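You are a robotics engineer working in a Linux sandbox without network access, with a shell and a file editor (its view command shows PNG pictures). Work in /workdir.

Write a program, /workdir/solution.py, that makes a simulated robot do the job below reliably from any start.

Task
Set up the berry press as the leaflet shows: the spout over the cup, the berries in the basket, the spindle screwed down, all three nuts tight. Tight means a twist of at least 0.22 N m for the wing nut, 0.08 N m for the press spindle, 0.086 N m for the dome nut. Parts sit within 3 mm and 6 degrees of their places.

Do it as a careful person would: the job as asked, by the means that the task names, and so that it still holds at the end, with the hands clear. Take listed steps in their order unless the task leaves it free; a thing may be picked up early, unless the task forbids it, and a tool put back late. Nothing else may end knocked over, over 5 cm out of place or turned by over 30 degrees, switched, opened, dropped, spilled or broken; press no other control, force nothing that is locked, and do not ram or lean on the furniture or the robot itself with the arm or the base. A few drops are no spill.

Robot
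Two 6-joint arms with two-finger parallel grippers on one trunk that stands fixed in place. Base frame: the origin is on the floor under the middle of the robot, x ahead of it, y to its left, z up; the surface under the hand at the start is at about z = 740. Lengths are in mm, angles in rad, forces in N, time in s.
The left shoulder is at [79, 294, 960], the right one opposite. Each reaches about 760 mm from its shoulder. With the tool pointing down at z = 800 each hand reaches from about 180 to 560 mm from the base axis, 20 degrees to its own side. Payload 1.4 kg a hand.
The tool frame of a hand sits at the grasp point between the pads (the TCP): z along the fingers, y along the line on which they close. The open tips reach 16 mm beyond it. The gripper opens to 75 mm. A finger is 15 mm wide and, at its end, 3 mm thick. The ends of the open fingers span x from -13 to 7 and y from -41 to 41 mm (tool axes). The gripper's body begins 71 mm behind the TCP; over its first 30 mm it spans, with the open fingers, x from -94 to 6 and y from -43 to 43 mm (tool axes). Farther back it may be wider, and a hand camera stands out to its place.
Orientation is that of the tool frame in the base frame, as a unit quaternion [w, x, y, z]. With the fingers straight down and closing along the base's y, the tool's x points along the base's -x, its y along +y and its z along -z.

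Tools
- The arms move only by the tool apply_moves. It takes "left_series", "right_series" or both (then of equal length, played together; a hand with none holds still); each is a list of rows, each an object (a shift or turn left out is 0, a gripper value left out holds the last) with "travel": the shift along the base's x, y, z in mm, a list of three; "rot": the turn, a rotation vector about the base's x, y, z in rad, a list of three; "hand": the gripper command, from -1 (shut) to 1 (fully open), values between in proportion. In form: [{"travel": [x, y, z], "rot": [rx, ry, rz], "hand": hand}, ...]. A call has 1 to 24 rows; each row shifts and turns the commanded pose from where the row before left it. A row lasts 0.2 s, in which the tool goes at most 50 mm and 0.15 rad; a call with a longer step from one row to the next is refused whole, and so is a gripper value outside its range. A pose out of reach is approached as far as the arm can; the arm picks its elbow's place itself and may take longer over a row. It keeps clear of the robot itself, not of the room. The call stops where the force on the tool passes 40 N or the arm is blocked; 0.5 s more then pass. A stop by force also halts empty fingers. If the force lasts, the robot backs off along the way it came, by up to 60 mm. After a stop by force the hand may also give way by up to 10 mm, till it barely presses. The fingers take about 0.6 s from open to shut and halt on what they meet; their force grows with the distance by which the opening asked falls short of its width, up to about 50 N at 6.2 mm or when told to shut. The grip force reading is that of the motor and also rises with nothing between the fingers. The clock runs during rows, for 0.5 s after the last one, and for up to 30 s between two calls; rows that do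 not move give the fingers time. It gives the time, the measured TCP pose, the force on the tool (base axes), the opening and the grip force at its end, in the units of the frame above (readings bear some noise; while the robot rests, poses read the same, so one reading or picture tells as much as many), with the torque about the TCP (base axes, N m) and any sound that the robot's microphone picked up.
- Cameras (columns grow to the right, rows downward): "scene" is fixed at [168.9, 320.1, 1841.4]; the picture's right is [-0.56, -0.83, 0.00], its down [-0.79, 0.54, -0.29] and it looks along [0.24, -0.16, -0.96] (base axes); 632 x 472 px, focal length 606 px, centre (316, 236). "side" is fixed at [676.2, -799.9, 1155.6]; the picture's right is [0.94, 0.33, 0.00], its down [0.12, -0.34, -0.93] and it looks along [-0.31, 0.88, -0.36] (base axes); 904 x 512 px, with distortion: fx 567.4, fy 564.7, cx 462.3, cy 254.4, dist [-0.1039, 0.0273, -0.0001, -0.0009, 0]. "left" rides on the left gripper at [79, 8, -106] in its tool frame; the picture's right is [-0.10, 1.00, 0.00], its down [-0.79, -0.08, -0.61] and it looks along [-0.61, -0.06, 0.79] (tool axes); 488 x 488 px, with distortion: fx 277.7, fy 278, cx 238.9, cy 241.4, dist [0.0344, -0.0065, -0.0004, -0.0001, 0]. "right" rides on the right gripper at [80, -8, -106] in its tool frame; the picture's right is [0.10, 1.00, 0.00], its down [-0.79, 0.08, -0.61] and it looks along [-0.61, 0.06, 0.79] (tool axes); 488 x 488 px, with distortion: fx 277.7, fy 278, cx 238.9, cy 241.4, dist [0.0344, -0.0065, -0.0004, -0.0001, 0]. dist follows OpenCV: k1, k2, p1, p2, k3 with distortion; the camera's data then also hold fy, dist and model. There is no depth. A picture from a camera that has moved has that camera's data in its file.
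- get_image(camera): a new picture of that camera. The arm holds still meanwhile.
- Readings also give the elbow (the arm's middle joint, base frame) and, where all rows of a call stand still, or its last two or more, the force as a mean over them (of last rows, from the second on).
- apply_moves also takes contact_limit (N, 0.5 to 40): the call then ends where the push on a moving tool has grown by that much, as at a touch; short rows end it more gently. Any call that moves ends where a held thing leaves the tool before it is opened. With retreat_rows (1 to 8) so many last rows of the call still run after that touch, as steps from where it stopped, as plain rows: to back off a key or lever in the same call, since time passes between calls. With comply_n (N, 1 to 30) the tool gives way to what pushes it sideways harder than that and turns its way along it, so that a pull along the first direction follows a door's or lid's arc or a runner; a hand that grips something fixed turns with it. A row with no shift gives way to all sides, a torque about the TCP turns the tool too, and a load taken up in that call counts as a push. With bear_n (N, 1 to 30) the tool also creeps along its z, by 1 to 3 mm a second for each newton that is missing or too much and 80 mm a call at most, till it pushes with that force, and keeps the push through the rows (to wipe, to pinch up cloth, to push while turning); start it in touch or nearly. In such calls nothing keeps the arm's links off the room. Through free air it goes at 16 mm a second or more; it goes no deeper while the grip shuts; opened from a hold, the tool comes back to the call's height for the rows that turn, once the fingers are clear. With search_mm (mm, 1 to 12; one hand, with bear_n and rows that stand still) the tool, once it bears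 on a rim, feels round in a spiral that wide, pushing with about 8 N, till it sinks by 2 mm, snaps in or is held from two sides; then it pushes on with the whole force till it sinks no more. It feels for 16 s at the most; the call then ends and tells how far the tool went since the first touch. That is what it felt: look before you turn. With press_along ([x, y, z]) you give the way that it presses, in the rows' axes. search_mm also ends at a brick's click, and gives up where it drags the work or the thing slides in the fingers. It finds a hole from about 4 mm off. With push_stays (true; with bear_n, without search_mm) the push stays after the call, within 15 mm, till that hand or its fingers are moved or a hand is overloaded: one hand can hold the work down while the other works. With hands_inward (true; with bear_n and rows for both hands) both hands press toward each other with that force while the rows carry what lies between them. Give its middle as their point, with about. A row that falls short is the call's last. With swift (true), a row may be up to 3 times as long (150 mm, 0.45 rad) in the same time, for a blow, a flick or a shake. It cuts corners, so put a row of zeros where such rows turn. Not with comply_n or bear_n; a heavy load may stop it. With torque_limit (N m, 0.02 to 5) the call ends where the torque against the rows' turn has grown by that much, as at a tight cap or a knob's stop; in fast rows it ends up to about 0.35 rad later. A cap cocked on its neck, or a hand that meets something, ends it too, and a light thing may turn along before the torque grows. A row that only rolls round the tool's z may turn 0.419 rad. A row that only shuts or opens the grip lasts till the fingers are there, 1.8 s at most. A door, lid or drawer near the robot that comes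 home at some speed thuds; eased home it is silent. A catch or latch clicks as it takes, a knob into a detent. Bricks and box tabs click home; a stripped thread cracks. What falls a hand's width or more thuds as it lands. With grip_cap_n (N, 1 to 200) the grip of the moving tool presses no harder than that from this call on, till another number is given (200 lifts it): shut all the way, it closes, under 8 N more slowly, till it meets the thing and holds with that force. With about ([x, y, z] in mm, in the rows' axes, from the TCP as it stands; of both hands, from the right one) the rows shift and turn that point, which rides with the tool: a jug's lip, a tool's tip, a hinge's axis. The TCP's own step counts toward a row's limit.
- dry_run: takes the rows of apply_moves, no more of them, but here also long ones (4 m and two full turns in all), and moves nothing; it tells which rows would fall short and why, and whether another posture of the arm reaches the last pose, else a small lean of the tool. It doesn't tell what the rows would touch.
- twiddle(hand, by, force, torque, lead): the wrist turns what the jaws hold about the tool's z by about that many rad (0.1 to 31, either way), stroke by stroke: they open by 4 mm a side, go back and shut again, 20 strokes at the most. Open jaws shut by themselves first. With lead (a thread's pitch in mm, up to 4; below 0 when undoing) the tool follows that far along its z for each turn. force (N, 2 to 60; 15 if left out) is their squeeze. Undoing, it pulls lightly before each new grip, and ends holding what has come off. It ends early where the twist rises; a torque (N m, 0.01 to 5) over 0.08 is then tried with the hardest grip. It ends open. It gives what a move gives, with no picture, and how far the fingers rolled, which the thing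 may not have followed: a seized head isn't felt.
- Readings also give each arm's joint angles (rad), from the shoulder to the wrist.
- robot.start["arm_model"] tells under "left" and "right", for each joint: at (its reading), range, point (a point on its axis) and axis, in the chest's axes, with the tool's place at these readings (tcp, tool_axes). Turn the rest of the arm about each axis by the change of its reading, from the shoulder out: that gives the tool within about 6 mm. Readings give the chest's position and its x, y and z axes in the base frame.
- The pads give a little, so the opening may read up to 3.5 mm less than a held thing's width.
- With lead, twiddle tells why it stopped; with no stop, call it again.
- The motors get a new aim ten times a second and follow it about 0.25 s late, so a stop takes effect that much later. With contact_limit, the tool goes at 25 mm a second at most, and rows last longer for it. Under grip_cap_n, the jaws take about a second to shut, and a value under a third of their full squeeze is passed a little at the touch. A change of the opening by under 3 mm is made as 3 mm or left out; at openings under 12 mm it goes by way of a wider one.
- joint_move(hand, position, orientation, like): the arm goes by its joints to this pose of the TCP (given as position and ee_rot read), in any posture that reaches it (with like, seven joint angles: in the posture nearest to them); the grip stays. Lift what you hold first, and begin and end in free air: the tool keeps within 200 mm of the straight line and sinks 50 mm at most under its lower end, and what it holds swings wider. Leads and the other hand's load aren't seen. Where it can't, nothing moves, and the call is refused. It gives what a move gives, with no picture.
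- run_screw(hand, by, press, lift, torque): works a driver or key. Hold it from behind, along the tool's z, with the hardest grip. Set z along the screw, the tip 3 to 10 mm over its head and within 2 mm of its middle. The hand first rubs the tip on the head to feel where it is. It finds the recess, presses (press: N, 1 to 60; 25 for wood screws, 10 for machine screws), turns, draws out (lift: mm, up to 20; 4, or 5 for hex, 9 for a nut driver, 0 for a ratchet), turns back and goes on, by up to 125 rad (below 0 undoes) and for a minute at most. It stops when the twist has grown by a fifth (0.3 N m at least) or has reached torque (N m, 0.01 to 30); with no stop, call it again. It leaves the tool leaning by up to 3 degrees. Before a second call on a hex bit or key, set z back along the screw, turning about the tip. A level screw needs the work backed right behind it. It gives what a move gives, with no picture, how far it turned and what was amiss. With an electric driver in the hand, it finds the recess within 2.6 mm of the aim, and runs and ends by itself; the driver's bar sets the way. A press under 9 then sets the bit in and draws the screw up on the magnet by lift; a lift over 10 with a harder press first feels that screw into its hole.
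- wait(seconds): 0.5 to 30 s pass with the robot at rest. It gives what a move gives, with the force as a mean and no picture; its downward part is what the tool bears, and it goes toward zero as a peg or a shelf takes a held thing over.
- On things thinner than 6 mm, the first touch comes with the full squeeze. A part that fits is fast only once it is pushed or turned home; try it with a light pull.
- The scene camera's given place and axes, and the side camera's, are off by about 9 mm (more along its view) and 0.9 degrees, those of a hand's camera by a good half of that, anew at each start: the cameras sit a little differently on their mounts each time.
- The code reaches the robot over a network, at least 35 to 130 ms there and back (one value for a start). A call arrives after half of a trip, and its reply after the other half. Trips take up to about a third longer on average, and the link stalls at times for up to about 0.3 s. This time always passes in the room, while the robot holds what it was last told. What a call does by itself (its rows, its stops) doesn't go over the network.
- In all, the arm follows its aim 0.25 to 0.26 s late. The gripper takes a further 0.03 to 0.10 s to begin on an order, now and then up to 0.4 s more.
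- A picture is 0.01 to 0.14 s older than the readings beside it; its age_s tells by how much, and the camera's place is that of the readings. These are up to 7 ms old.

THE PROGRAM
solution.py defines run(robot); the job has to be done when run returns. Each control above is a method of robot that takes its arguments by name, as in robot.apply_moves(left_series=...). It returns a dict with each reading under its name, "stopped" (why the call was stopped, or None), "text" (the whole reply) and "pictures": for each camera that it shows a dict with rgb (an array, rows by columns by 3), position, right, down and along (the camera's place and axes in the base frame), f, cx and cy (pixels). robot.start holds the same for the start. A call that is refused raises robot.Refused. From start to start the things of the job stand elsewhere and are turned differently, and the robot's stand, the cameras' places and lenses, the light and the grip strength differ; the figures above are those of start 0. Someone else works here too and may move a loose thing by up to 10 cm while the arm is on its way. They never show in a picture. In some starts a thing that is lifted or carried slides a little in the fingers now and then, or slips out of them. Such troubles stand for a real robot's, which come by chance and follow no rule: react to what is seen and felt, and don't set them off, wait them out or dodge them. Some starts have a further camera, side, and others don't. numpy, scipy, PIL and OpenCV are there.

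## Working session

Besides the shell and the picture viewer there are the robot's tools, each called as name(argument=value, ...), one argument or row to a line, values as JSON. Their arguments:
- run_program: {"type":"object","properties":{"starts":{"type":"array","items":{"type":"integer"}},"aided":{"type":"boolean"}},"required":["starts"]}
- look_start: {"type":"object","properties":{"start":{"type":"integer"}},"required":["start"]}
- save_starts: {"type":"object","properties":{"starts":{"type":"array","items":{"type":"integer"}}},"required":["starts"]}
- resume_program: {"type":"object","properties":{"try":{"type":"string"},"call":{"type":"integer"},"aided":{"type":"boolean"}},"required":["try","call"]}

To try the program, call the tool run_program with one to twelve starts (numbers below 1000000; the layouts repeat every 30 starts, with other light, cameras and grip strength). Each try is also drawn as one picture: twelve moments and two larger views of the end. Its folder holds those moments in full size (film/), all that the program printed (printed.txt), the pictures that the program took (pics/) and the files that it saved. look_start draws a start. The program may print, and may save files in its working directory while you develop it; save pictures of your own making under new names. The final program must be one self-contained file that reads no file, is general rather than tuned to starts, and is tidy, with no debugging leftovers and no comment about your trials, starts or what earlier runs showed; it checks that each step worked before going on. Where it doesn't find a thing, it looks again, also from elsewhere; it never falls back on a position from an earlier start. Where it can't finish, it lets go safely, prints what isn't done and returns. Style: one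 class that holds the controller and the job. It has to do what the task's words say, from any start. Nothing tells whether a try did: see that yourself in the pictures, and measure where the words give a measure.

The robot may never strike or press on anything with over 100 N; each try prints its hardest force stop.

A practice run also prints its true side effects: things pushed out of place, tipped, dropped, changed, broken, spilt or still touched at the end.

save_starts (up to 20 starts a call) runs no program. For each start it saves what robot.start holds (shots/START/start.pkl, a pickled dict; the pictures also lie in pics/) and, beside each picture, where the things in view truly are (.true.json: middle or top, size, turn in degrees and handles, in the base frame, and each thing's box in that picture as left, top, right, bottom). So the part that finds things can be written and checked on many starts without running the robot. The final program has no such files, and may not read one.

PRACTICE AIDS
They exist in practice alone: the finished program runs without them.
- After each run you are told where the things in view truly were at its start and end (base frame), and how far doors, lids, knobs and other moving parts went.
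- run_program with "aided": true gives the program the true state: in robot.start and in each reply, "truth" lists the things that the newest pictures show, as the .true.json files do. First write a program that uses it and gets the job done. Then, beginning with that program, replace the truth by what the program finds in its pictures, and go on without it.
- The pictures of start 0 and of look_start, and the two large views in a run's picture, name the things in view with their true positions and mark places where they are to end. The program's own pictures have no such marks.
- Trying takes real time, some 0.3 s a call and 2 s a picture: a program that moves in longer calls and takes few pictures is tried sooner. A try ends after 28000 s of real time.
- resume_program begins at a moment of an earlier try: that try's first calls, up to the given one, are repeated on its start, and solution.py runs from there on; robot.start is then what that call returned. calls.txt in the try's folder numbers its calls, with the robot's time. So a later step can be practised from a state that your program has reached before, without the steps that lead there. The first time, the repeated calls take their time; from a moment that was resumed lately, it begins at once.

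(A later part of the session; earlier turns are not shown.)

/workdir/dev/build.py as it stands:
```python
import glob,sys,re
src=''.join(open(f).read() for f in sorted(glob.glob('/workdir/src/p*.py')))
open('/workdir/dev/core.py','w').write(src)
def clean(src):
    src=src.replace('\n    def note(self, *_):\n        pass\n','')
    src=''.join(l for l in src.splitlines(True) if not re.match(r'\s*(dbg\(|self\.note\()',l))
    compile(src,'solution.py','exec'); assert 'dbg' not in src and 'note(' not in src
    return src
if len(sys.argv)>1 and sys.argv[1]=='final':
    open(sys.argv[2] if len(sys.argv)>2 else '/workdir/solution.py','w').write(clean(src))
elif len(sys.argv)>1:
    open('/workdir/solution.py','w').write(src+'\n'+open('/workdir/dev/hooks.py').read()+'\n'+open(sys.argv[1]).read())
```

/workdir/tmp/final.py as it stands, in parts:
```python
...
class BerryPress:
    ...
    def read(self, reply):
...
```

```bash
cd /workdir && sed -n 26,400p src/p5_control.py; cat src/p8_screw.py
```

```text
    def __init__(self, robot):
        self.robot = robot
        self.left, self.right = self.arms = Arm("left", slice(0, 10)), Arm("right", slice(10, 20))
        names = ["frame", "holder", "leaflet", *STEPS]
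        self.parts = {name: Part(name, slice(20 + 3 * i, 23 + 3 * i)) for i, name in enumerate(names)}
        self.frame = self.parts["frame"]
        self.covariance = np.diag(np.concatenate([ERROR_SPREAD, ERROR_SPREAD, np.ones(3 * len(names))]) ** 2)
        self.table = flat(*find_table(View(robot.start["pictures"]["scene"])))
        self.area = self.reply = None
        self.read(robot.start)
        for arm in self.arms:
            arm.command = arm.forward(arm.q)

    # ------------------------------------------------------------ controls

    def read(self, reply):
        self.reply = reply
        for arm in self.arms:
            w, *v = unit(np.array(reply[arm.name + "_ee_rot"], float))
            R = rot_exp(2 * np.arctan2(norm(v), w) * unit(np.array(v)))
            arm.q = arm.inverse(pose(R, reply[arm.name + "_position"]))
            arm.gap = reply[arm.name + "_finger_gap"]
        return reply

    def force(self, arm):
        return np.array(self.reply[arm.name + "_contact_force"], float)

    def twist(self, arm):
        return self.reply[arm.name + "_moment"][2]

    def send(self, arm, commands, gaps=None, **options):
        """Commands a series of readings, a row for each. Returns why it stopped, if it did."""
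        rows, last = [], arm.command
        for i, q in enumerate(commands):
            T = arm.forward(np.clip(q, JOINT_LOW, JOINT_HIGH))
            step = offset(T, last)
            n = int(max(norm(step[:3]) / 49, norm(step[3:]) / (0.44 if options.get("swift") else 0.148))) + 1
            row = {"travel": (step[:3] / n).tolist(), "rot": (step[3:] / n).tolist()}
            if gaps is not None and gaps[i] is not None:
                row["hand"] = float(np.clip(gaps[i] / 37.5 - 1, -1, 1))
            rows += [row] * n
            last = T
        for i in range(0, len(rows), 24):
            arm.calls += 1
            reply = self.read(self.robot.apply_moves(**{arm.name + "_series": rows[i:i + 24]}, **options))
            if reply["stopped"] or SHORT in reply["text"]:
                arm.command = arm.forward(arm.q)
                if not reply["stopped"]:
                    dbg("   SHORT", [line for line in reply["text"].split("\n") if SHORT in line])
                    self.resync(arm)
                return reply["stopped"] or SHORT
        arm.command = last
        return None

    def resync(self, arm):
        """The robot's commanded pose creeps from call to call; this sets it to what it is meant to be."""
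        v = rot_log(arm.command[:3, :3])
        turn = [float(np.cos(norm(v) / 2)), *(np.sin(norm(v) / 2) * unit(v)).tolist()]
        try:
            self.read(self.robot.joint_move(hand=arm.name, position=arm.command[:3, 3].tolist(), orientation=turn,
                                            like=np.insert(arm.inverse(arm.command), 2, 0).tolist()))
            arm.calls = 0
        except self.robot.Refused:
            pass

    def commands(self, arm, path, force=0):
        """The commands that lead the joints through these readings against friction and the load's weight."""
        commands, ways, path = [], np.zeros(6), np.array([arm.q, *path])
        for i, q in enumerate(path[1:]):
            ahead = path[i + 1:] - path[i]
            far = np.abs(ahead) > 0.003
            ways = np.where(far.any(0), np.sign(ahead[far.argmax(0), range(6)]), ways)
            commands.append(q + ways * arm.friction(q) + arm.push(q, force))
        return commands

    def follow(self, arm, path, gap=None, force=0, **options):
        """Leads the joints through a series of readings. Friction may hold them up once; any other stop is trouble."""
        for again in (False, True):
            stopped = self.send(arm, self.commands(arm, path, force), [gap] * len(path), **options)
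            if not stopped:
                return
            if again or STUCK not in stopped:
                raise Trouble("the %s arm was stopped: %s" % (arm.name, stopped))
            self.resync(arm)
            path = path[norm(np.array(path) - arm.q, axis=1).argmin():]

    @staticmethod
    def straight(arm, start, end, pace):
        """Readings along a straight line, about pace mm apart and closer toward the end."""
        step = offset(end, start)
        n = int(max(norm(step[:3]) / pace, norm(step[3:]) / 0.12)) + 1
        shares = [*np.arange(1, n) / n, 1 - 0.45 / n, 1 - 0.15 / n, 1] if norm(step[:3]) > 5 * n else np.arange(1, n + 1) / n
        return [arm.solve(nudged(start, step * share)) for share in shares]

    def slide(self, arm, T, pace=15.0, **options):
        self.follow(arm, self.straight(arm, arm.tool(), T, pace), **options)

    def rise(self, arm, height):
        """Lifts the tool by this much: straight up where the arm has the reach."""
        T = arm.tool()
        self.slide(arm, arm.tool(self.raised(arm, T, T[2, 3] + height, min(arm.slack(T) - 0.05, 0.1))))

    def land(self, arm, T, lead=(), tolerance=2.0):
        """Follows the readings in lead, then comes down on the pose T; again if it ends too high or aside."""
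        target = T
        for _ in range(3):
            self.follow(arm, [*lead, *(arm.solve(shifted(target, h * UP)) for h in (8, 4, 1.5, 0))])
            miss = offset(T, arm.tool())[:3]
            dbg("   land", miss)
            if np.abs(miss).max() < tolerance:
                break
            target, lead = shifted(target, 0.6 * miss), [arm.solve(shifted(T, 9 * UP))]
        return miss

    def fingers(self, arm, gap, squeeze=200):
        if self.send(arm, [arm.q, arm.q], [None, gap], grip_cap_n=squeeze):
            self.send(arm, [arm.q], [gap], grip_cap_n=squeeze)

    # ------------------------------------------------------------ where things are

    def pose_of(self, part):
        for arm in self.arms:
            if arm.load is part:
                return arm.tool() @ arm.load_pose
        if part.seat is not None:
            return self.pose_of(self.frame) @ part.seat
        return None if part.spot is None else flat(*part.spot) @ part.rest

    def standing(self, but=()):
        """The parts with known places that are in no hand."""
        return [part for part in self.parts.values()
                if (part.spot is not None or part.seat is not None) and part not in but]

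    def unsettle(self, part, spread, turn):
        """Forgets what is known of a part's spot, but for this much."""
        self.covariance[part.slot] = self.covariance[:, part.slot] = 0
        self.covariance[part.slot, part.slot] = np.diag([spread, spread, turn]) ** 2

    def look(self, arm):
        arm.picture = self.robot.get_image(camera=arm.name)["pictures"][arm.name]
        return arm.view(arm.tool())

    def outlook(self, arm, tool):
        """How much of the frame's edges the hand's camera has in view with the tool at this pose."""
        others = [(part.solids, self.pose_of(part)) for part in self.standing([self.frame])]
        if arm.load:
            others.append((arm.load.solids, tool @ arm.load_pose))
        return arm.view(tool).samples(self.frame.solids, self.pose_of(self.frame), others)[3].sum()

    def screens(self, view, part, T):
        """The other parts that may hide this one."""
        eye = view.T[:3, 3]
        found = []
        for other in self.standing([part]) + [arm.load for arm in self.arms if arm.load not in (None, part)]:
            place = self.pose_of(other)
            ray, to = T[:3, 3] - eye, place[:3, 3] - eye
            if norm(to - ray * np.clip(to @ ray / (ray @ ray), 0, 1)) < part.size + other.size:
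                found.append((other.solids, place))
        return found

    @staticmethod
    def fit_mount(views, nominal, mount):
        """Refines a camera's pose on its hand from (view, fingers) pairs. Returns the share of edges found, and the pose."""
        prior = np.diag(1 / np.array([4, 4, 4, 0.005, 0.005, 0.005]) ** 2)
        for spread in (4, 3, 2, 1.5, 1, 1):
            rows = []
            for view, solids in views:
                view.T = mount
                points, pixels, normals, weights = view.samples(solids, pose())
                distance, clear = view.nearest_edges(pixels, normals, spread)
                G = np.stack([((pixels - view.project(points + 0.01 * e)) * normals).sum(1) * 100 for e in np.eye(3)], 1)
                rows.append(np.column_stack([G, np.cross(points - mount[:3, 3], G), distance, weights * clear, weights]))
            rows = np.vstack(rows)
            J, distance, x = rows[:, :6], rows[:, 6], np.zeros(6)
            for _ in range(4):
                trust = rows[:, 7] / (1 + (2 * (distance - J @ x) / spread) ** 2) ** 1.5 * 1.3 / spread ** 2
                x = np.linalg.solve(J.T * trust @ J + prior, J.T * trust @ distance - prior @ offset(mount, nominal))
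            mount = nudged(mount, x)
        return (rows[:, 7] * (np.abs(distance - J @ x) < 0.7)).sum() / rows[:, 8].sum(), mount

    def find_mount(self, arm):
        """Finds where the camera sits on the hand from pictures of the fingers at two openings."""
        views, starts = [], []
        for gap in (30, 75):
            self.fingers(arm, gap)
            view, solids = self.look(arm), finger_solids(gap)
            view.T, view.blockers = arm.mount, []
            views.append((view, solids))
            for depth in (-12, -6, 0, 6, 12):
                starts.append(view.search(solids, [pose()], disc_of_shifts(16, 0.5, [depth]) @ arm.mount[:3, :3].T)[0][1])
        arm.mount = max((self.fit_mount(views, arm.mount, inv(T) @ arm.mount) for T in starts), key=lambda fit: fit[0])[1]

    def expect(self, arm, part):
        """How a part's seeming pose depends on what is unknown, and the covariance of that pose."""
        p = self.pose_of(part)[:3, 3]
        J = arm.jacobian(arm.q, p)
        H = np.zeros((6, len(self.covariance)))
        H[:, arm.slot] = -np.hstack([J, J[:, 1:5] * arm.levers(arm.q)])
        H[:, part.slot] = np.transpose([np.eye(6)[0], np.eye(6)[1], [part.spot[1] - p[1], p[0] - part.spot[0], 0, 0, 0, 1]])
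        noise = np.repeat((0.3, 0.003), 3) + straightness(arm.q) * np.repeat((30, 0.1), 3)
        return H, H @ self.covariance @ H.T + J * PLAY ** 2 @ J.T + np.diag(noise) ** 2

    def sight(self, arm, view, part, start=None, hopeless=0.0):
        """Fits a part on the table to a hand's picture, and learns from it about the part and the arm.

        Returns where the part is for this hand, or None where it isn't seen as expected. A frame
        that fits badly, but for more than the hopeless share, puts the arm's calibration in doubt.
        """
        mean = self.pose_of(part)
        H, S = self.expect(arm, part)
        others = self.screens(view, part, mean)
        if part is self.frame and view.samples(part.solids, mean, others)[3].sum() < POOR_SIGHT:
            dbg("   poor sight")
            return None
        if start is None:
            radius = np.clip(2.5 * np.sqrt(max(S[0, 0], S[1, 1])), 4, 45)
            turn = 0 if part.yaws > 4 else min(2.5 * np.sqrt(S[5, 5]), PI)
            step = min(3 / part.size, 0.2) * (1 + turn)
            poses = [flat(*part.spot + (0, 0, k * step)) @ part.rest for k in np.arange(-(turn // step), turn // step + 1)]
            heights = np.array([-1.5, 0, 1.5]) * np.sqrt(S[2, 2]) if S[2, 2] > 9 else [0]
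            found = view.search(part.solids, poses, disc_of_shifts(radius, max(1.0, radius / 22), heights), others)
            start = found[0][1] if found else mean
        spreads = (6, 4, 3, 2, 1.5, 1, 1) if S[3, 3] + S[4, 4] > 0.02 ** 2 and part.size > 60 else (3, 2, 1.5, 1.2, 1, 1)
        T, left, share = view.fit(part.solids, start, mean, S, others, spreads)
        if part is self.frame and hopeless < share < 0.6:
            doubt = np.zeros(len(self.covariance))
            doubt[arm.slot], doubt[part.slot] = ERROR_SPREAD ** 2, (12 ** 2, 12 ** 2, 0.06 ** 2)
            rival = view.hunt(part.solids, T, mean, S + H * doubt @ H.T, others)
            dbg("   hunt %.2f %.2f" % (share, rival[2]))
            if rival[2] > max(share + 0.06 + 0.006 * norm(offset(rival[0], T)[:3]), 0.52):
                dbg("   RECAL", show(offset(rival[0], T)))
                (T, left, share), S = rival, S + H * doubt @ H.T
                self.covariance += np.diag(doubt)
        x = offset(T, mean)
        self.note(view, part, T, others, share, x, x @ inv(S) @ x)
        if share < part.enough * (1 if part is self.frame else 0.8) or x @ inv(S) @ x > 30:
            return None
        gain = self.covariance @ H.T @ inv(S)
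        self.covariance -= gain @ (S - left) @ gain.T
        change, before = gain @ x, arm.tool()
        for each in self.arms:
            each.errors += change[each.slot]
        for each in self.parts.values():
            if each.spot is not None:
                each.spot += change[each.slot]
        shift = arm.tool() @ inv(before)
        view.T = shift @ view.T
        view.blockers[-1] = view.blockers[-1][0], arm.tool()
        if part is self.frame:
            arm.bias = shift @ T @ inv(self.pose_of(part))
        return shift @ T

    def pinpoint(self, arm, part):
        """Finds a part near its known place in a new picture. Returns where it is for this hand, or None."""
        if part.seat is not None:
            return self.look_at_press(arm)[1] @ part.seat
        view, known = self.look(arm), self.pose_of(part)
        others = self.screens(view, part, known)
        odds, T = view.match_near(part, known, others)
        matches = [(odds + 2, T)] + view.match(part, np.append(part.spot[:2], TABLE), 45, others)
        dbg("   pinpoint", [(round(float(odds), 1), part.spot_at(T) - part.spot) for odds, T in matches])
        matches = [(odds + 2 * (abs(part.spot_at(T) - part.spot)[2] < 0.3), T) for odds, T in matches if odds > -1.2]
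        if not matches:
            return None
        T = max(matches, key=lambda match: match[0])[1] @ inv(part.rest)
        part.spot = part.spot_at(T @ part.rest)
        self.unsettle(part, 10, 0.15)
        return self.sight(arm, view, part, flat(*part.spot, T[2, 3]) @ part.rest)

    def refit(self, view, part, mean, spread, lean, turn, axes=np.eye(3)):
        """Fits a part that is near the pose mean. Returns its pose, and the share of its edges found."""
        others = self.screens(view, part, mean)
        covariance = np.diag([0, 0, 0, lean, lean, turn]) ** 2.0
        covariance[:3, :3] = axes * np.square(spread) @ axes.T
        shifts = disc_of_shifts(2.5, 0.25) * spread @ axes.T
        step = 2 / part.size
        poses = [mean @ pose(rot_z(k * step)) for k in np.arange(-(2 * turn // step), 2 * turn // step + 1)]
        found = view.search(part.solids, poses, shifts, others)
        if not found:
            return mean, 0.0
        T, _, share = view.fit(part.solids, found[0][1], mean, covariance, others)
        if part.kind == "pan":
            score, start = max(view.spout_turns(part, T, 0.35, others), key=lambda item: item[0], default=(0, T))
            dbg("   spout %.2f %.1f" % (score, offset(start, T)[5] / DEG))
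            if score > SPOUT:
                T, _, share = view.fit(part.solids, start, mean @ inv(T) @ start, covariance, others)
        self.note(view, part, T, others, share, offset(T, mean), 0)
        return T, share

    def note(self, *_):
        pass

    # ------------------------------------------------------------ screwing

    @staticmethod
    def arc(arm, T, centre, start, end, step=0.14):
        """Readings that turn the pose T about the upright through centre, from one angle to another."""
        angles = np.linspace(start, end, int(abs(end - start) / step) + 2)[1:]
        return [arm.solve(turned(T, centre, angle * UP)) for angle in angles]

    def swing(self, arm, part, T, centre):
        """The longest run of angles, as (low, high), through which the hand at T can turn about centre."""
        angles = np.arange(-120, 121, 5) * DEG + wrap(arm.bearing(centre) - yaw_of(T) - PI)
        tools = np.array([turned(T, centre, a * UP) for a in angles])
        able = np.minimum(arm.slack(tools), arm.slack(shifted(tools, 10 * UP))) > 0.035
        if able.any():
            able[able] = self.room(arm, arm.solve(tools[able]), part.grip.width + 20, [part], False) > 0
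        runs = [run for run in np.split(np.arange(len(able)), np.flatnonzero(np.diff(able)) + 1) if able[run[0]]]
        return tuple(angles[max(runs, key=len)[[0, -1]]]) if runs else (0, 0)

    def room_to_catch(self, arm, yaw):
        """The turn nearest to yaw from which the hand can screw its load on a little."""
        T = self.pose_of(self.frame) @ self.seat_for(arm.load) @ pose(rot_z(yaw), arm.load.step.release * UP)
        low, high = self.swing(arm, arm.load, T @ inv(arm.load_pose), T[:3, 3])
        return yaw + np.clip(0, low + CATCH, high)

    def stays_put(self, arm):
        """Whether the load stays where it is under a light pull."""
        before = arm.q
        self.follow(arm, [before] * 3, force=7 * UP)
        rise, give = arm.tool()[2, 3] - arm.tool(before)[2, 3], (arm.jacobian(before)[2] ** 2 / STIFFNESS).sum()
        dbg("   pull %.1f %.2f" % (rise, rise / give))
        stays = rise < 1.9 * give
        if stays:
            self.follow(arm, [before] * 3)
        return stays

    def catch_thread(self, arm):
        """Turns the load on a little. Returns whether it has taken on its thread."""
        self.follow(arm, self.arc(arm, arm.tool(), self.pose_of(arm.load)[:3, 3], 0, -CATCH, 0.1), force=-2.5 * UP)
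        return self.stays_put(arm)

    def screwing_hold(self, part):
        """The arm and the hold that turn a part farthest in a stroke, and the angles of that stroke."""
        options, T = [], self.pose_of(part)
        for arm, lean in product(self.arms, np.array([15, 10, 20, 5, 26, 33]) * DEG):
            tool = T @ pinch(THREADS[part.kind].grip * UP, 0, lean, 3)
            low, high = self.swing(arm, part, tool, T[:3, 3])
            options.append((min(high - low, 205 * DEG) - abs(lean - 15 * DEG), arm, tool, low, high))
        return max(options, key=lambda option: option[0])[1:]

    def regrip(self, arm, part, tool):
        """Grips a part on its thread with the tool at this pose, or above or below it where the opening shows a miss.

        Returns how much higher the grip is.
        """
        height = 0
        for _ in range(4):
            self.land(arm, shifted(tool, height * UP), tolerance=2.5)
            self.fingers(arm, 0)
            dbg("   regrip", arm.gap, height, self.robot.t)
            if part.grip.fits(arm.gap):
                return height
            height += 2.5 * np.sign(arm.gap - part.grip.width)
            self.fingers(arm, THREADS[part.kind].open)
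        raise Trouble("the fingers missed the " + part.name)

    def stroke(self, arm, thread, hold, centre, start, end, push):
        """Turns the gripped part from one angle toward another. Returns the angle reached, and whether it's tight.

        The twist that the robot reads holds its joints' friction too, so it has to be well above the one asked for.
        """
        angle, firm = start, 0
        while angle > end + 0.03:
            path = self.arc(arm, hold, centre, angle, end, 0.2)
            stopped = self.send(arm, self.commands(arm, path, -push * UP), torque_limit=0.07 + 0.5 * thread.tight, swift=True)
            angle = angle + wrap(yaw_of(arm.tool()) - yaw_of(hold) - angle + PI / 2) - PI / 2 if stopped else end
            dbg("   stroke %.0f %.0f" % (angle / DEG, end / DEG), self.twist(arm), stopped and stopped[:70], arm.tool()[2, 3] - hold[2, 3])
            if not stopped and self.twist(arm) < 0.17:
                break
            for step in range(16):
                self.follow(arm, self.arc(arm, hold, centre, angle, angle - 0.05, 0.03), force=-push * UP)
                angle -= 0.05
                dbg("      step", self.twist(arm))
                firm += self.twist(arm) > 1.3 * thread.tight + 0.13
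                if firm > 3 or self.twist(arm) > thread.tight + 0.4:
                    return angle, True
                if not firm and (angle < end - 0.1 or step > 1 and self.twist(arm) < 0.13):
                    break
        return angle, False

    def screw_down(self, part):
        """Turns a part that has taken on its thread, stroke by stroke, till it is tight on its seat."""
        thread, seat = THREADS[part.kind], self.seat_for(part)
        arm, hold, low, high = self.screwing_hold(part)
        dbg("SCREW", part.name, arm.name, "lean %.0f" % (lean_of(hold) / DEG - 180), low / DEG, high / DEG)
        if part.kind == "wing":
            low = (low + high - PI) / 2
        first = part.seat
        grasp = inv(self.pose_of(part)) @ hold
        yaw, angle = 0.0, None
        for stroke in range(int((first[2, 3] - seat[2, 3] + 5) / thread.pitch * 2 * PI / np.clip(high - low, 1, PI)) + 4):
            start = min(low + 0.15 + (yaw - low - 0.15) % PI, high) if part.kind == "wing" else high
            if angle is None:
                T = self.pose_of(self.frame) @ pose(first[:3, :3], part.seat[:3, 3])
                self.visit_press(arm, shifted(turned(T @ grasp, T[:3, 3], start * UP), 25 * UP), thread.open)
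                frame = self.look_at_press(arm)[1]
            T = frame @ pose(first[:3, :3], part.seat[:3, 3])
            hold, centre = T @ grasp, T[:3, 3]
            if angle is not None:
                self.follow(arm, self.arc(arm, shifted(hold, 4 * UP), centre, angle, start, 0.35), swift=True)
            error = self.regrip(arm, part, turned(hold, centre, start * UP)) * UP
            frame, hold = shifted(frame, error), shifted(hold, error)
            angle, tight = self.stroke(arm, thread, hold, centre, start, low, 2 * (stroke < 2))
            yaw = angle
            z = max(part.seat[2, 3] - (start - angle) / (2 * PI) * thread.pitch, seat[2, 3])
            part.seat = pose(first[:3, :3] @ rot_z(yaw), (*seat[:2, 3], z))
            self.fingers(arm, thread.open)
            if arm.calls > 8:
                self.resync(arm)
            if tight:
                self.rise(arm, 35)
                dbg("   count", z - seat[2, 3])
                if min(z - seat[2, 3], self.inspect(part, arm)[2]) < 2:
                    part.seat = pose(first[:3, :3] @ rot_z(yaw), seat[:3, 3])
                    return
                angle = None
        self.rise(arm, 35)
        part.caught = self.inspect(part, arm)[2] < part.step.release - 2
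        raise Trouble("the %s does not get tight" % part.name)
```

```bash
cd /workdir && python3 - <<'EOF'
import ast
src=open('tmp/final.py').read(); t=ast.parse(src)
for f in ast.walk(t):
    if isinstance(f,ast.FunctionDef):
        st={n.id for n in ast.walk(f) if isinstance(n,ast.Name) and isinstance(n.ctx,ast.Store)}|{a.arg for a in f.args.args}
        ld={n.id for n in ast.walk(f) if isinstance(n,ast.Name) and isinstance(n.ctx,ast.Load)}
        u=st-ld-{'_','self'}
        if u: print(f.name,f.lineno,u)
names={n.id for n in ast.walk(t) if isinstance(n,ast.Name) and isinstance(n.ctx,ast.Load)}|{n.attr for n in ast.walk(t) if isinstance(n,ast.Attribute) and isinstance(n.ctx,ast.Load)}
for f in ast.walk(t):
    if isinstance(f,(ast.FunctionDef,ast.ClassDef)) and f.name not in names: print('unused def',f.name)
    if isinstance(f,ast.Attribute) and isinstance(f.ctx,ast.Store) and f.attr not in names: print('unused attr',f.attr)
for n in t.body:
    if isinstance(n,ast.Assign):
        for x in ast.walk(n.targets[0]):
            if isinstance(x,ast.Name) and x.id not in names: print('unused const',x.id)
EOF
cat src/pa_survey.py
```

```text
edges 195 {'eye'}
unused def __init__
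unused def __init__
unused def __init__
unused def __init__
unused def __init__
unused def __init__
unused def __init__

    # ------------------------------------------------------------ finding things

    def finds(self, view, parts, others):
        """What a picture shows of these parts, no two in one place: (odds, weight of the evidence, guise, pose)."""
        grid = grid_of(self.table, *TABLE_HALF + 10, 3)
        contrast, matches = contrasts(view.tints(grid)), []
        for kind in {part.kind: None for part in parts}:
            alike = [part for part in parts if part.kind == kind]
            part = min(alike, key=lambda part: part.trust)
            points = [np.append(each.spot[:2], TABLE) for each in alike
                      if each.spot is not None and view.shown(each, self.pose_of(each), others) > 0.3]
            reaches = [0.4 * part.radius + 28] * len(points)
            for point in view.blobs(part, grid, contrast, others) if part.trust < SURE else ():
                if all(norm((point - each)[:2]) > 0.3 * part.radius + 15 for each in points):
                    points.append(point)
                    reaches.append(0.6 * part.radius + (30 if kind == "basket" else 8))
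            missing, guises = len(alike), part.guises() if any(each.fell for each in alike) else [part]
            for point, reach in zip(points, reaches):
                found = [(odds - 0.5 * bool(guise.tilt), guise, T)
                         for guise in guises if missing for odds, T in view.match(guise, point, reach, others)]
                matches += [match for match in found if match[0] > -4]
                missing -= any(match[0] > 6 for match in found)
        matches.sort(key=lambda match: -match[0])
        outlines = [cv2.convexHull(view.project(apply(T, part.cloud)).astype(np.float32)) for _, part, T in matches]
        free, finds = np.ones(len(matches), bool), []
        for i, (odds, part, T) in enumerate(matches):
            if not free[i] or odds < -1.5:
                continue
            lead = odds + 2
            for k, (rival, other, place) in enumerate(matches):
                shared = cv2.intersectConvexConvex(outlines[i], outlines[k])[0]
                if free[k] and shared > 0.4 * min(cv2.contourArea(outlines[i]), cv2.contourArea(outlines[k])):
                    free[k] = False
                    if other is not part or abs(wrap(offset(place, T)[5], 2 * PI / part.yaws)) > 0.3:
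                        lead = min(lead, 2 * (odds - rival))
            sharp = min(1, max(1.3, part.radius / 40) / view.grain(T[:3, 3])) * view.shown(part, T, others)
            finds.append((odds, min(lead, 5) * sharp ** 2 + 0.02 * (odds + 2), part, T))
        return finds

    def scan(self, view, arm=None, parts=None):
        """Notes what a picture shows of the things on the table."""
        loads = [each.load for each in self.arms if each.load]
        loose = [part for part in parts or self.parts.values() if part.seat is None and part not in loads]
        others = [(part.solids, self.pose_of(part)) for part in self.standing(loose) + loads]
        for kinds in ROUNDS:
            group, eye = [part for part in loose if part.kind in kinds], inv(view.T)
            screens = {part: self.pose_of(part) for part in group if part.top > 100 and part.spot is not None}
            for odds, weight, seen, T in self.finds(view, group, others) if group else ():
                T = view.T @ eye @ T
                alike = [part for part in group if part.kind == seen.kind]
                same = [part for part in alike if part.spot is not None and part.tilt == seen.tilt and norm(
                    (part.spot_at(T) - part.spot) * (1, 1, 100)) < 20 + 0.1 * part.radius + 10 * view.grain(T[:3, 3])]
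                part = max(same, key=lambda part: part.trust) if same else min(alike, key=lambda part: part.trust, default=None)
                dbg("   find", seen.kind, seen.tilt, "%.1f %.1f" % (odds, weight), part and part.name, "same" * len(same), T[:2, 3])
                if part is None or not same and weight < part.trust:
                    continue
                group = [each for each in group if each is not part]
                if part.tilt != seen.tilt:
                    part.lie(seen.tilt).spot = None
                if not same or part.trust < min(weight, 1):
                    part.spot, part.trust = part.spot_at(T), part.trust * bool(same)
                    self.unsettle(part, 25, 0.15)
                part.trust += weight if arm else min(weight, 1.5)
                if odds > 2 or part.top > 100:
                    screens[part] = T
                if arm and weight > 0.5 and part.name != "leaflet":
                    before, spot = inv(view.T), part.spot_at(T)
                    start = flat(*spot, (T @ inv(part.rest))[2, 3]) @ part.rest
                    if self.sight(arm, view, part, start) is None and weight > 2 and part.top < 100:
                        part.spot = spot
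                        self.unsettle(part, 10, 0.15)
                    screens = {each: view.T @ before @ place for each, place in screens.items()}
            others += [(part.solids, T) for part, T in screens.items()]

    @staticmethod
    def prospects(cameras, points):
        """How likely each of these hand cameras is to make out a thing at each of the points."""
        rays = points - cameras[:, None, :3, 3]
        x, y, z = np.moveaxis(rays @ cameras[:, :3, :3], -1, 0)
        beside_fingers = (np.abs(x) < 0.72 * z) & (y < -0.12 * z) | (np.abs(x) < 0.15 * z) & (y < 0.35 * z)
        distance = norm(rays, axis=2)
        near = np.minimum(np.minimum(distance / 220, 320 / distance), 0.92) ** 1.5
        return (beside_fingers & (y > -0.72 * z)) * near * np.sqrt(np.abs(rays[..., 2]) / distance)

    def go_look(self, points, chances, eyes, arms=None):
        """Takes a hand to where it is likeliest to see a thing that has these chances to be at the points.

        It keeps away from the earlier places of the camera in eyes, and adds the new one.
        Returns the arm, and how well it sees each point.
        """
        tall = [part for part in self.standing() if part.top > 100]
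        lowest = TABLE + (90 if len(tall) == 2 else 240)
        likely = np.argsort(-chances)[:300] if np.sort(chances)[-300:].sum() > 0.8 * chances.sum() else slice(0, None, 4)
        options = []
        for arm in arms or self.arms:
            tools = arm.views[arm.views[:, 2, 3] > lowest]
            cameras = tools @ arm.mount
            fresh = np.prod([1 - 0.9 * np.exp(-(norm(cameras[:, :3, 3] - eye, axis=1) / 120) ** 2) for eye in eyes], 0)
            fresh = fresh * (1 - norm(tools[:, :3, 3] - arm.tool()[:3, 3], axis=1) / 3000) * np.exp(-arm.wariness(tools))
            options += zip(self.prospects(cameras, points[likely]) @ chances[likely] * fresh, fresh, [arm] * len(tools), tools)
        best = (0,)
        for hope, fresh, arm, T in sorted(options, key=lambda option: -option[0]):
            if hope < 1.15 * best[0] or hope == 0:
                break
            if self.room(arm, [arm.solve(T)], 75).min() < 35:
                continue
            eye = apply(T, arm.mount[:3, 3])
            shown = self.prospects((T @ arm.mount)[None], points)[0] * ~ROBOT.hides(points, eye)
            for part in tall:
                back = inv(self.pose_of(part))
                local = apply(back, points)
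                shown *= ~hidden(part.solids, local, apply(back, eye)) | (norm(local, axis=1).max() < part.size)
            best = max(best, (shown[likely] @ chances[likely] * fresh, arm, T, shown, eye), key=lambda option: option[0])
        if len(best) == 1:
            raise Trouble("no hand can look there")
        _, arm, T, shown, eye = best
        eyes.append(eye)
        self.make_way(arm)
        arm.tried.append(T)
        self.travel(arm, T, None if arm.load else 75)
        arm.tried.pop()
        return arm, shown

    def locate(self, parts, looks):
        """Looks from place after place till these parts are surely found."""
        points = grid_of(shifted(self.table, 12 * UP), *TABLE_HALF - 15, 20).reshape(-1, 3)
        unseen, eyes = 1.0 * (self.clearance(np.c_[points, 0 * points[:, 0]], self.parts.values()) > 0), []
        for _ in range(looks):
            chances = 0
            for part in parts:
                if part.trust < (1 if part.name == "leaflet" else SURE):
                    chances += unseen / len(points) * (1 if part.spot is None else 0.2)
                    if part.spot is not None:
                        variance = self.covariance[part.slot, part.slot][0, 0] + 400 + 0.2 * part.radius ** 2
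                        bell = np.exp(-0.5 * ((points[:, :2] - part.spot[:2]) ** 2).sum(1) / variance)
                        chances += np.sqrt(unseen) * bell / (bell.sum() + 1e-9)
            if not np.any(chances):
                return
            arm, shown = self.go_look(points, chances, eyes)
            dbg("LOOK", arm.name, eyes[-1], self.robot.t, {p.name: round(p.trust, 1) for p in parts if p.trust < SURE})
            self.scan(self.look(arm), arm)
            unseen *= 1 - shown

    def overview(self):
        """Parks both hands, and scans the scene camera's picture."""
        for arm in sorted(self.arms, key=lambda arm: -arm.side * arm.tool()[1, 3]):
            self.park(arm)
        self.scan(View(self.robot.get_image(camera="scene")["pictures"]["scene"]))

    def survey(self):
        """Finds everything on the table, and calibrates the hands' cameras and the arms on the way."""
        frame = self.frame
        self.scan(View(self.robot.start["pictures"]["scene"]), parts=[frame, self.parts["leaflet"]])
        self.overview()
        for arm in self.arms:
            self.find_mount(arm)
        if frame.trust < 1:
            self.locate([frame], 20)
        if frame.trust < 1:
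            raise Trouble("the frame is not found")
        before = frame.spot.copy()
        marks = [(x, 0, z) for x in (-POST_X, POST_X) for z in (20, 160)] + [(0, RING_Y, 15), (0, 0, PLATTER)]
        for arm in self.arms:
            eyes = []
            for _ in range(3):
                self.go_look(apply(self.pose_of(frame), marks), np.ones(len(marks)), eyes, [arm])
                self.scan(self.look(arm), arm, [frame])
            dbg("CAL", arm.errors / DEG, frame.spot)
        error = (frame.spot - before) * (1, 1, 0)
        self.table = shifted(self.table, error)
        for part in self.standing([frame]):
            part.spot += error
        self.locate(list(self.parts.values()), 24)
        corners = apply(self.table, [(*corner, 0) for corner in (TABLE_HALF - 35) * list(product((-1, 1), repeat=2))])
        self.area = np.vstack([corners[:, :2], *[part.footprint(self.pose_of(part)) for part in self.standing() if part.trust > SURE]])

    def lose(self, part):
        """Notes that a part has left a hand or its seat, and may be anywhere near."""
        T = self.pose_of(part)
        dbg("LOST", part.name, T[:3, 3])
        for arm in self.arms:
            arm.load = None if arm.load is part else arm.load
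        part.spot, part.seat = np.append(T[:2, 3], yaw_of(T)), None
        part.trust, part.caught, part.fell = 0, False, True
        part.lie(0)

    def find_again(self, parts):
        """Looks for parts that aren't where they were thought to be. What isn't found may have tipped over."""
        for part in parts:
            part.trust = 0
            self.unsettle(part, 60, 1)
        self.overview()
        self.locate(parts, 14)
        for part in parts:
            part.fell |= part.trust < FOUND
```

```bash
cd /workdir && python3 dev/build.py final && cmp solution.py tmp/final.py && cp solution.py tmp/solution_final_a.py
```

```text
(no output)
```

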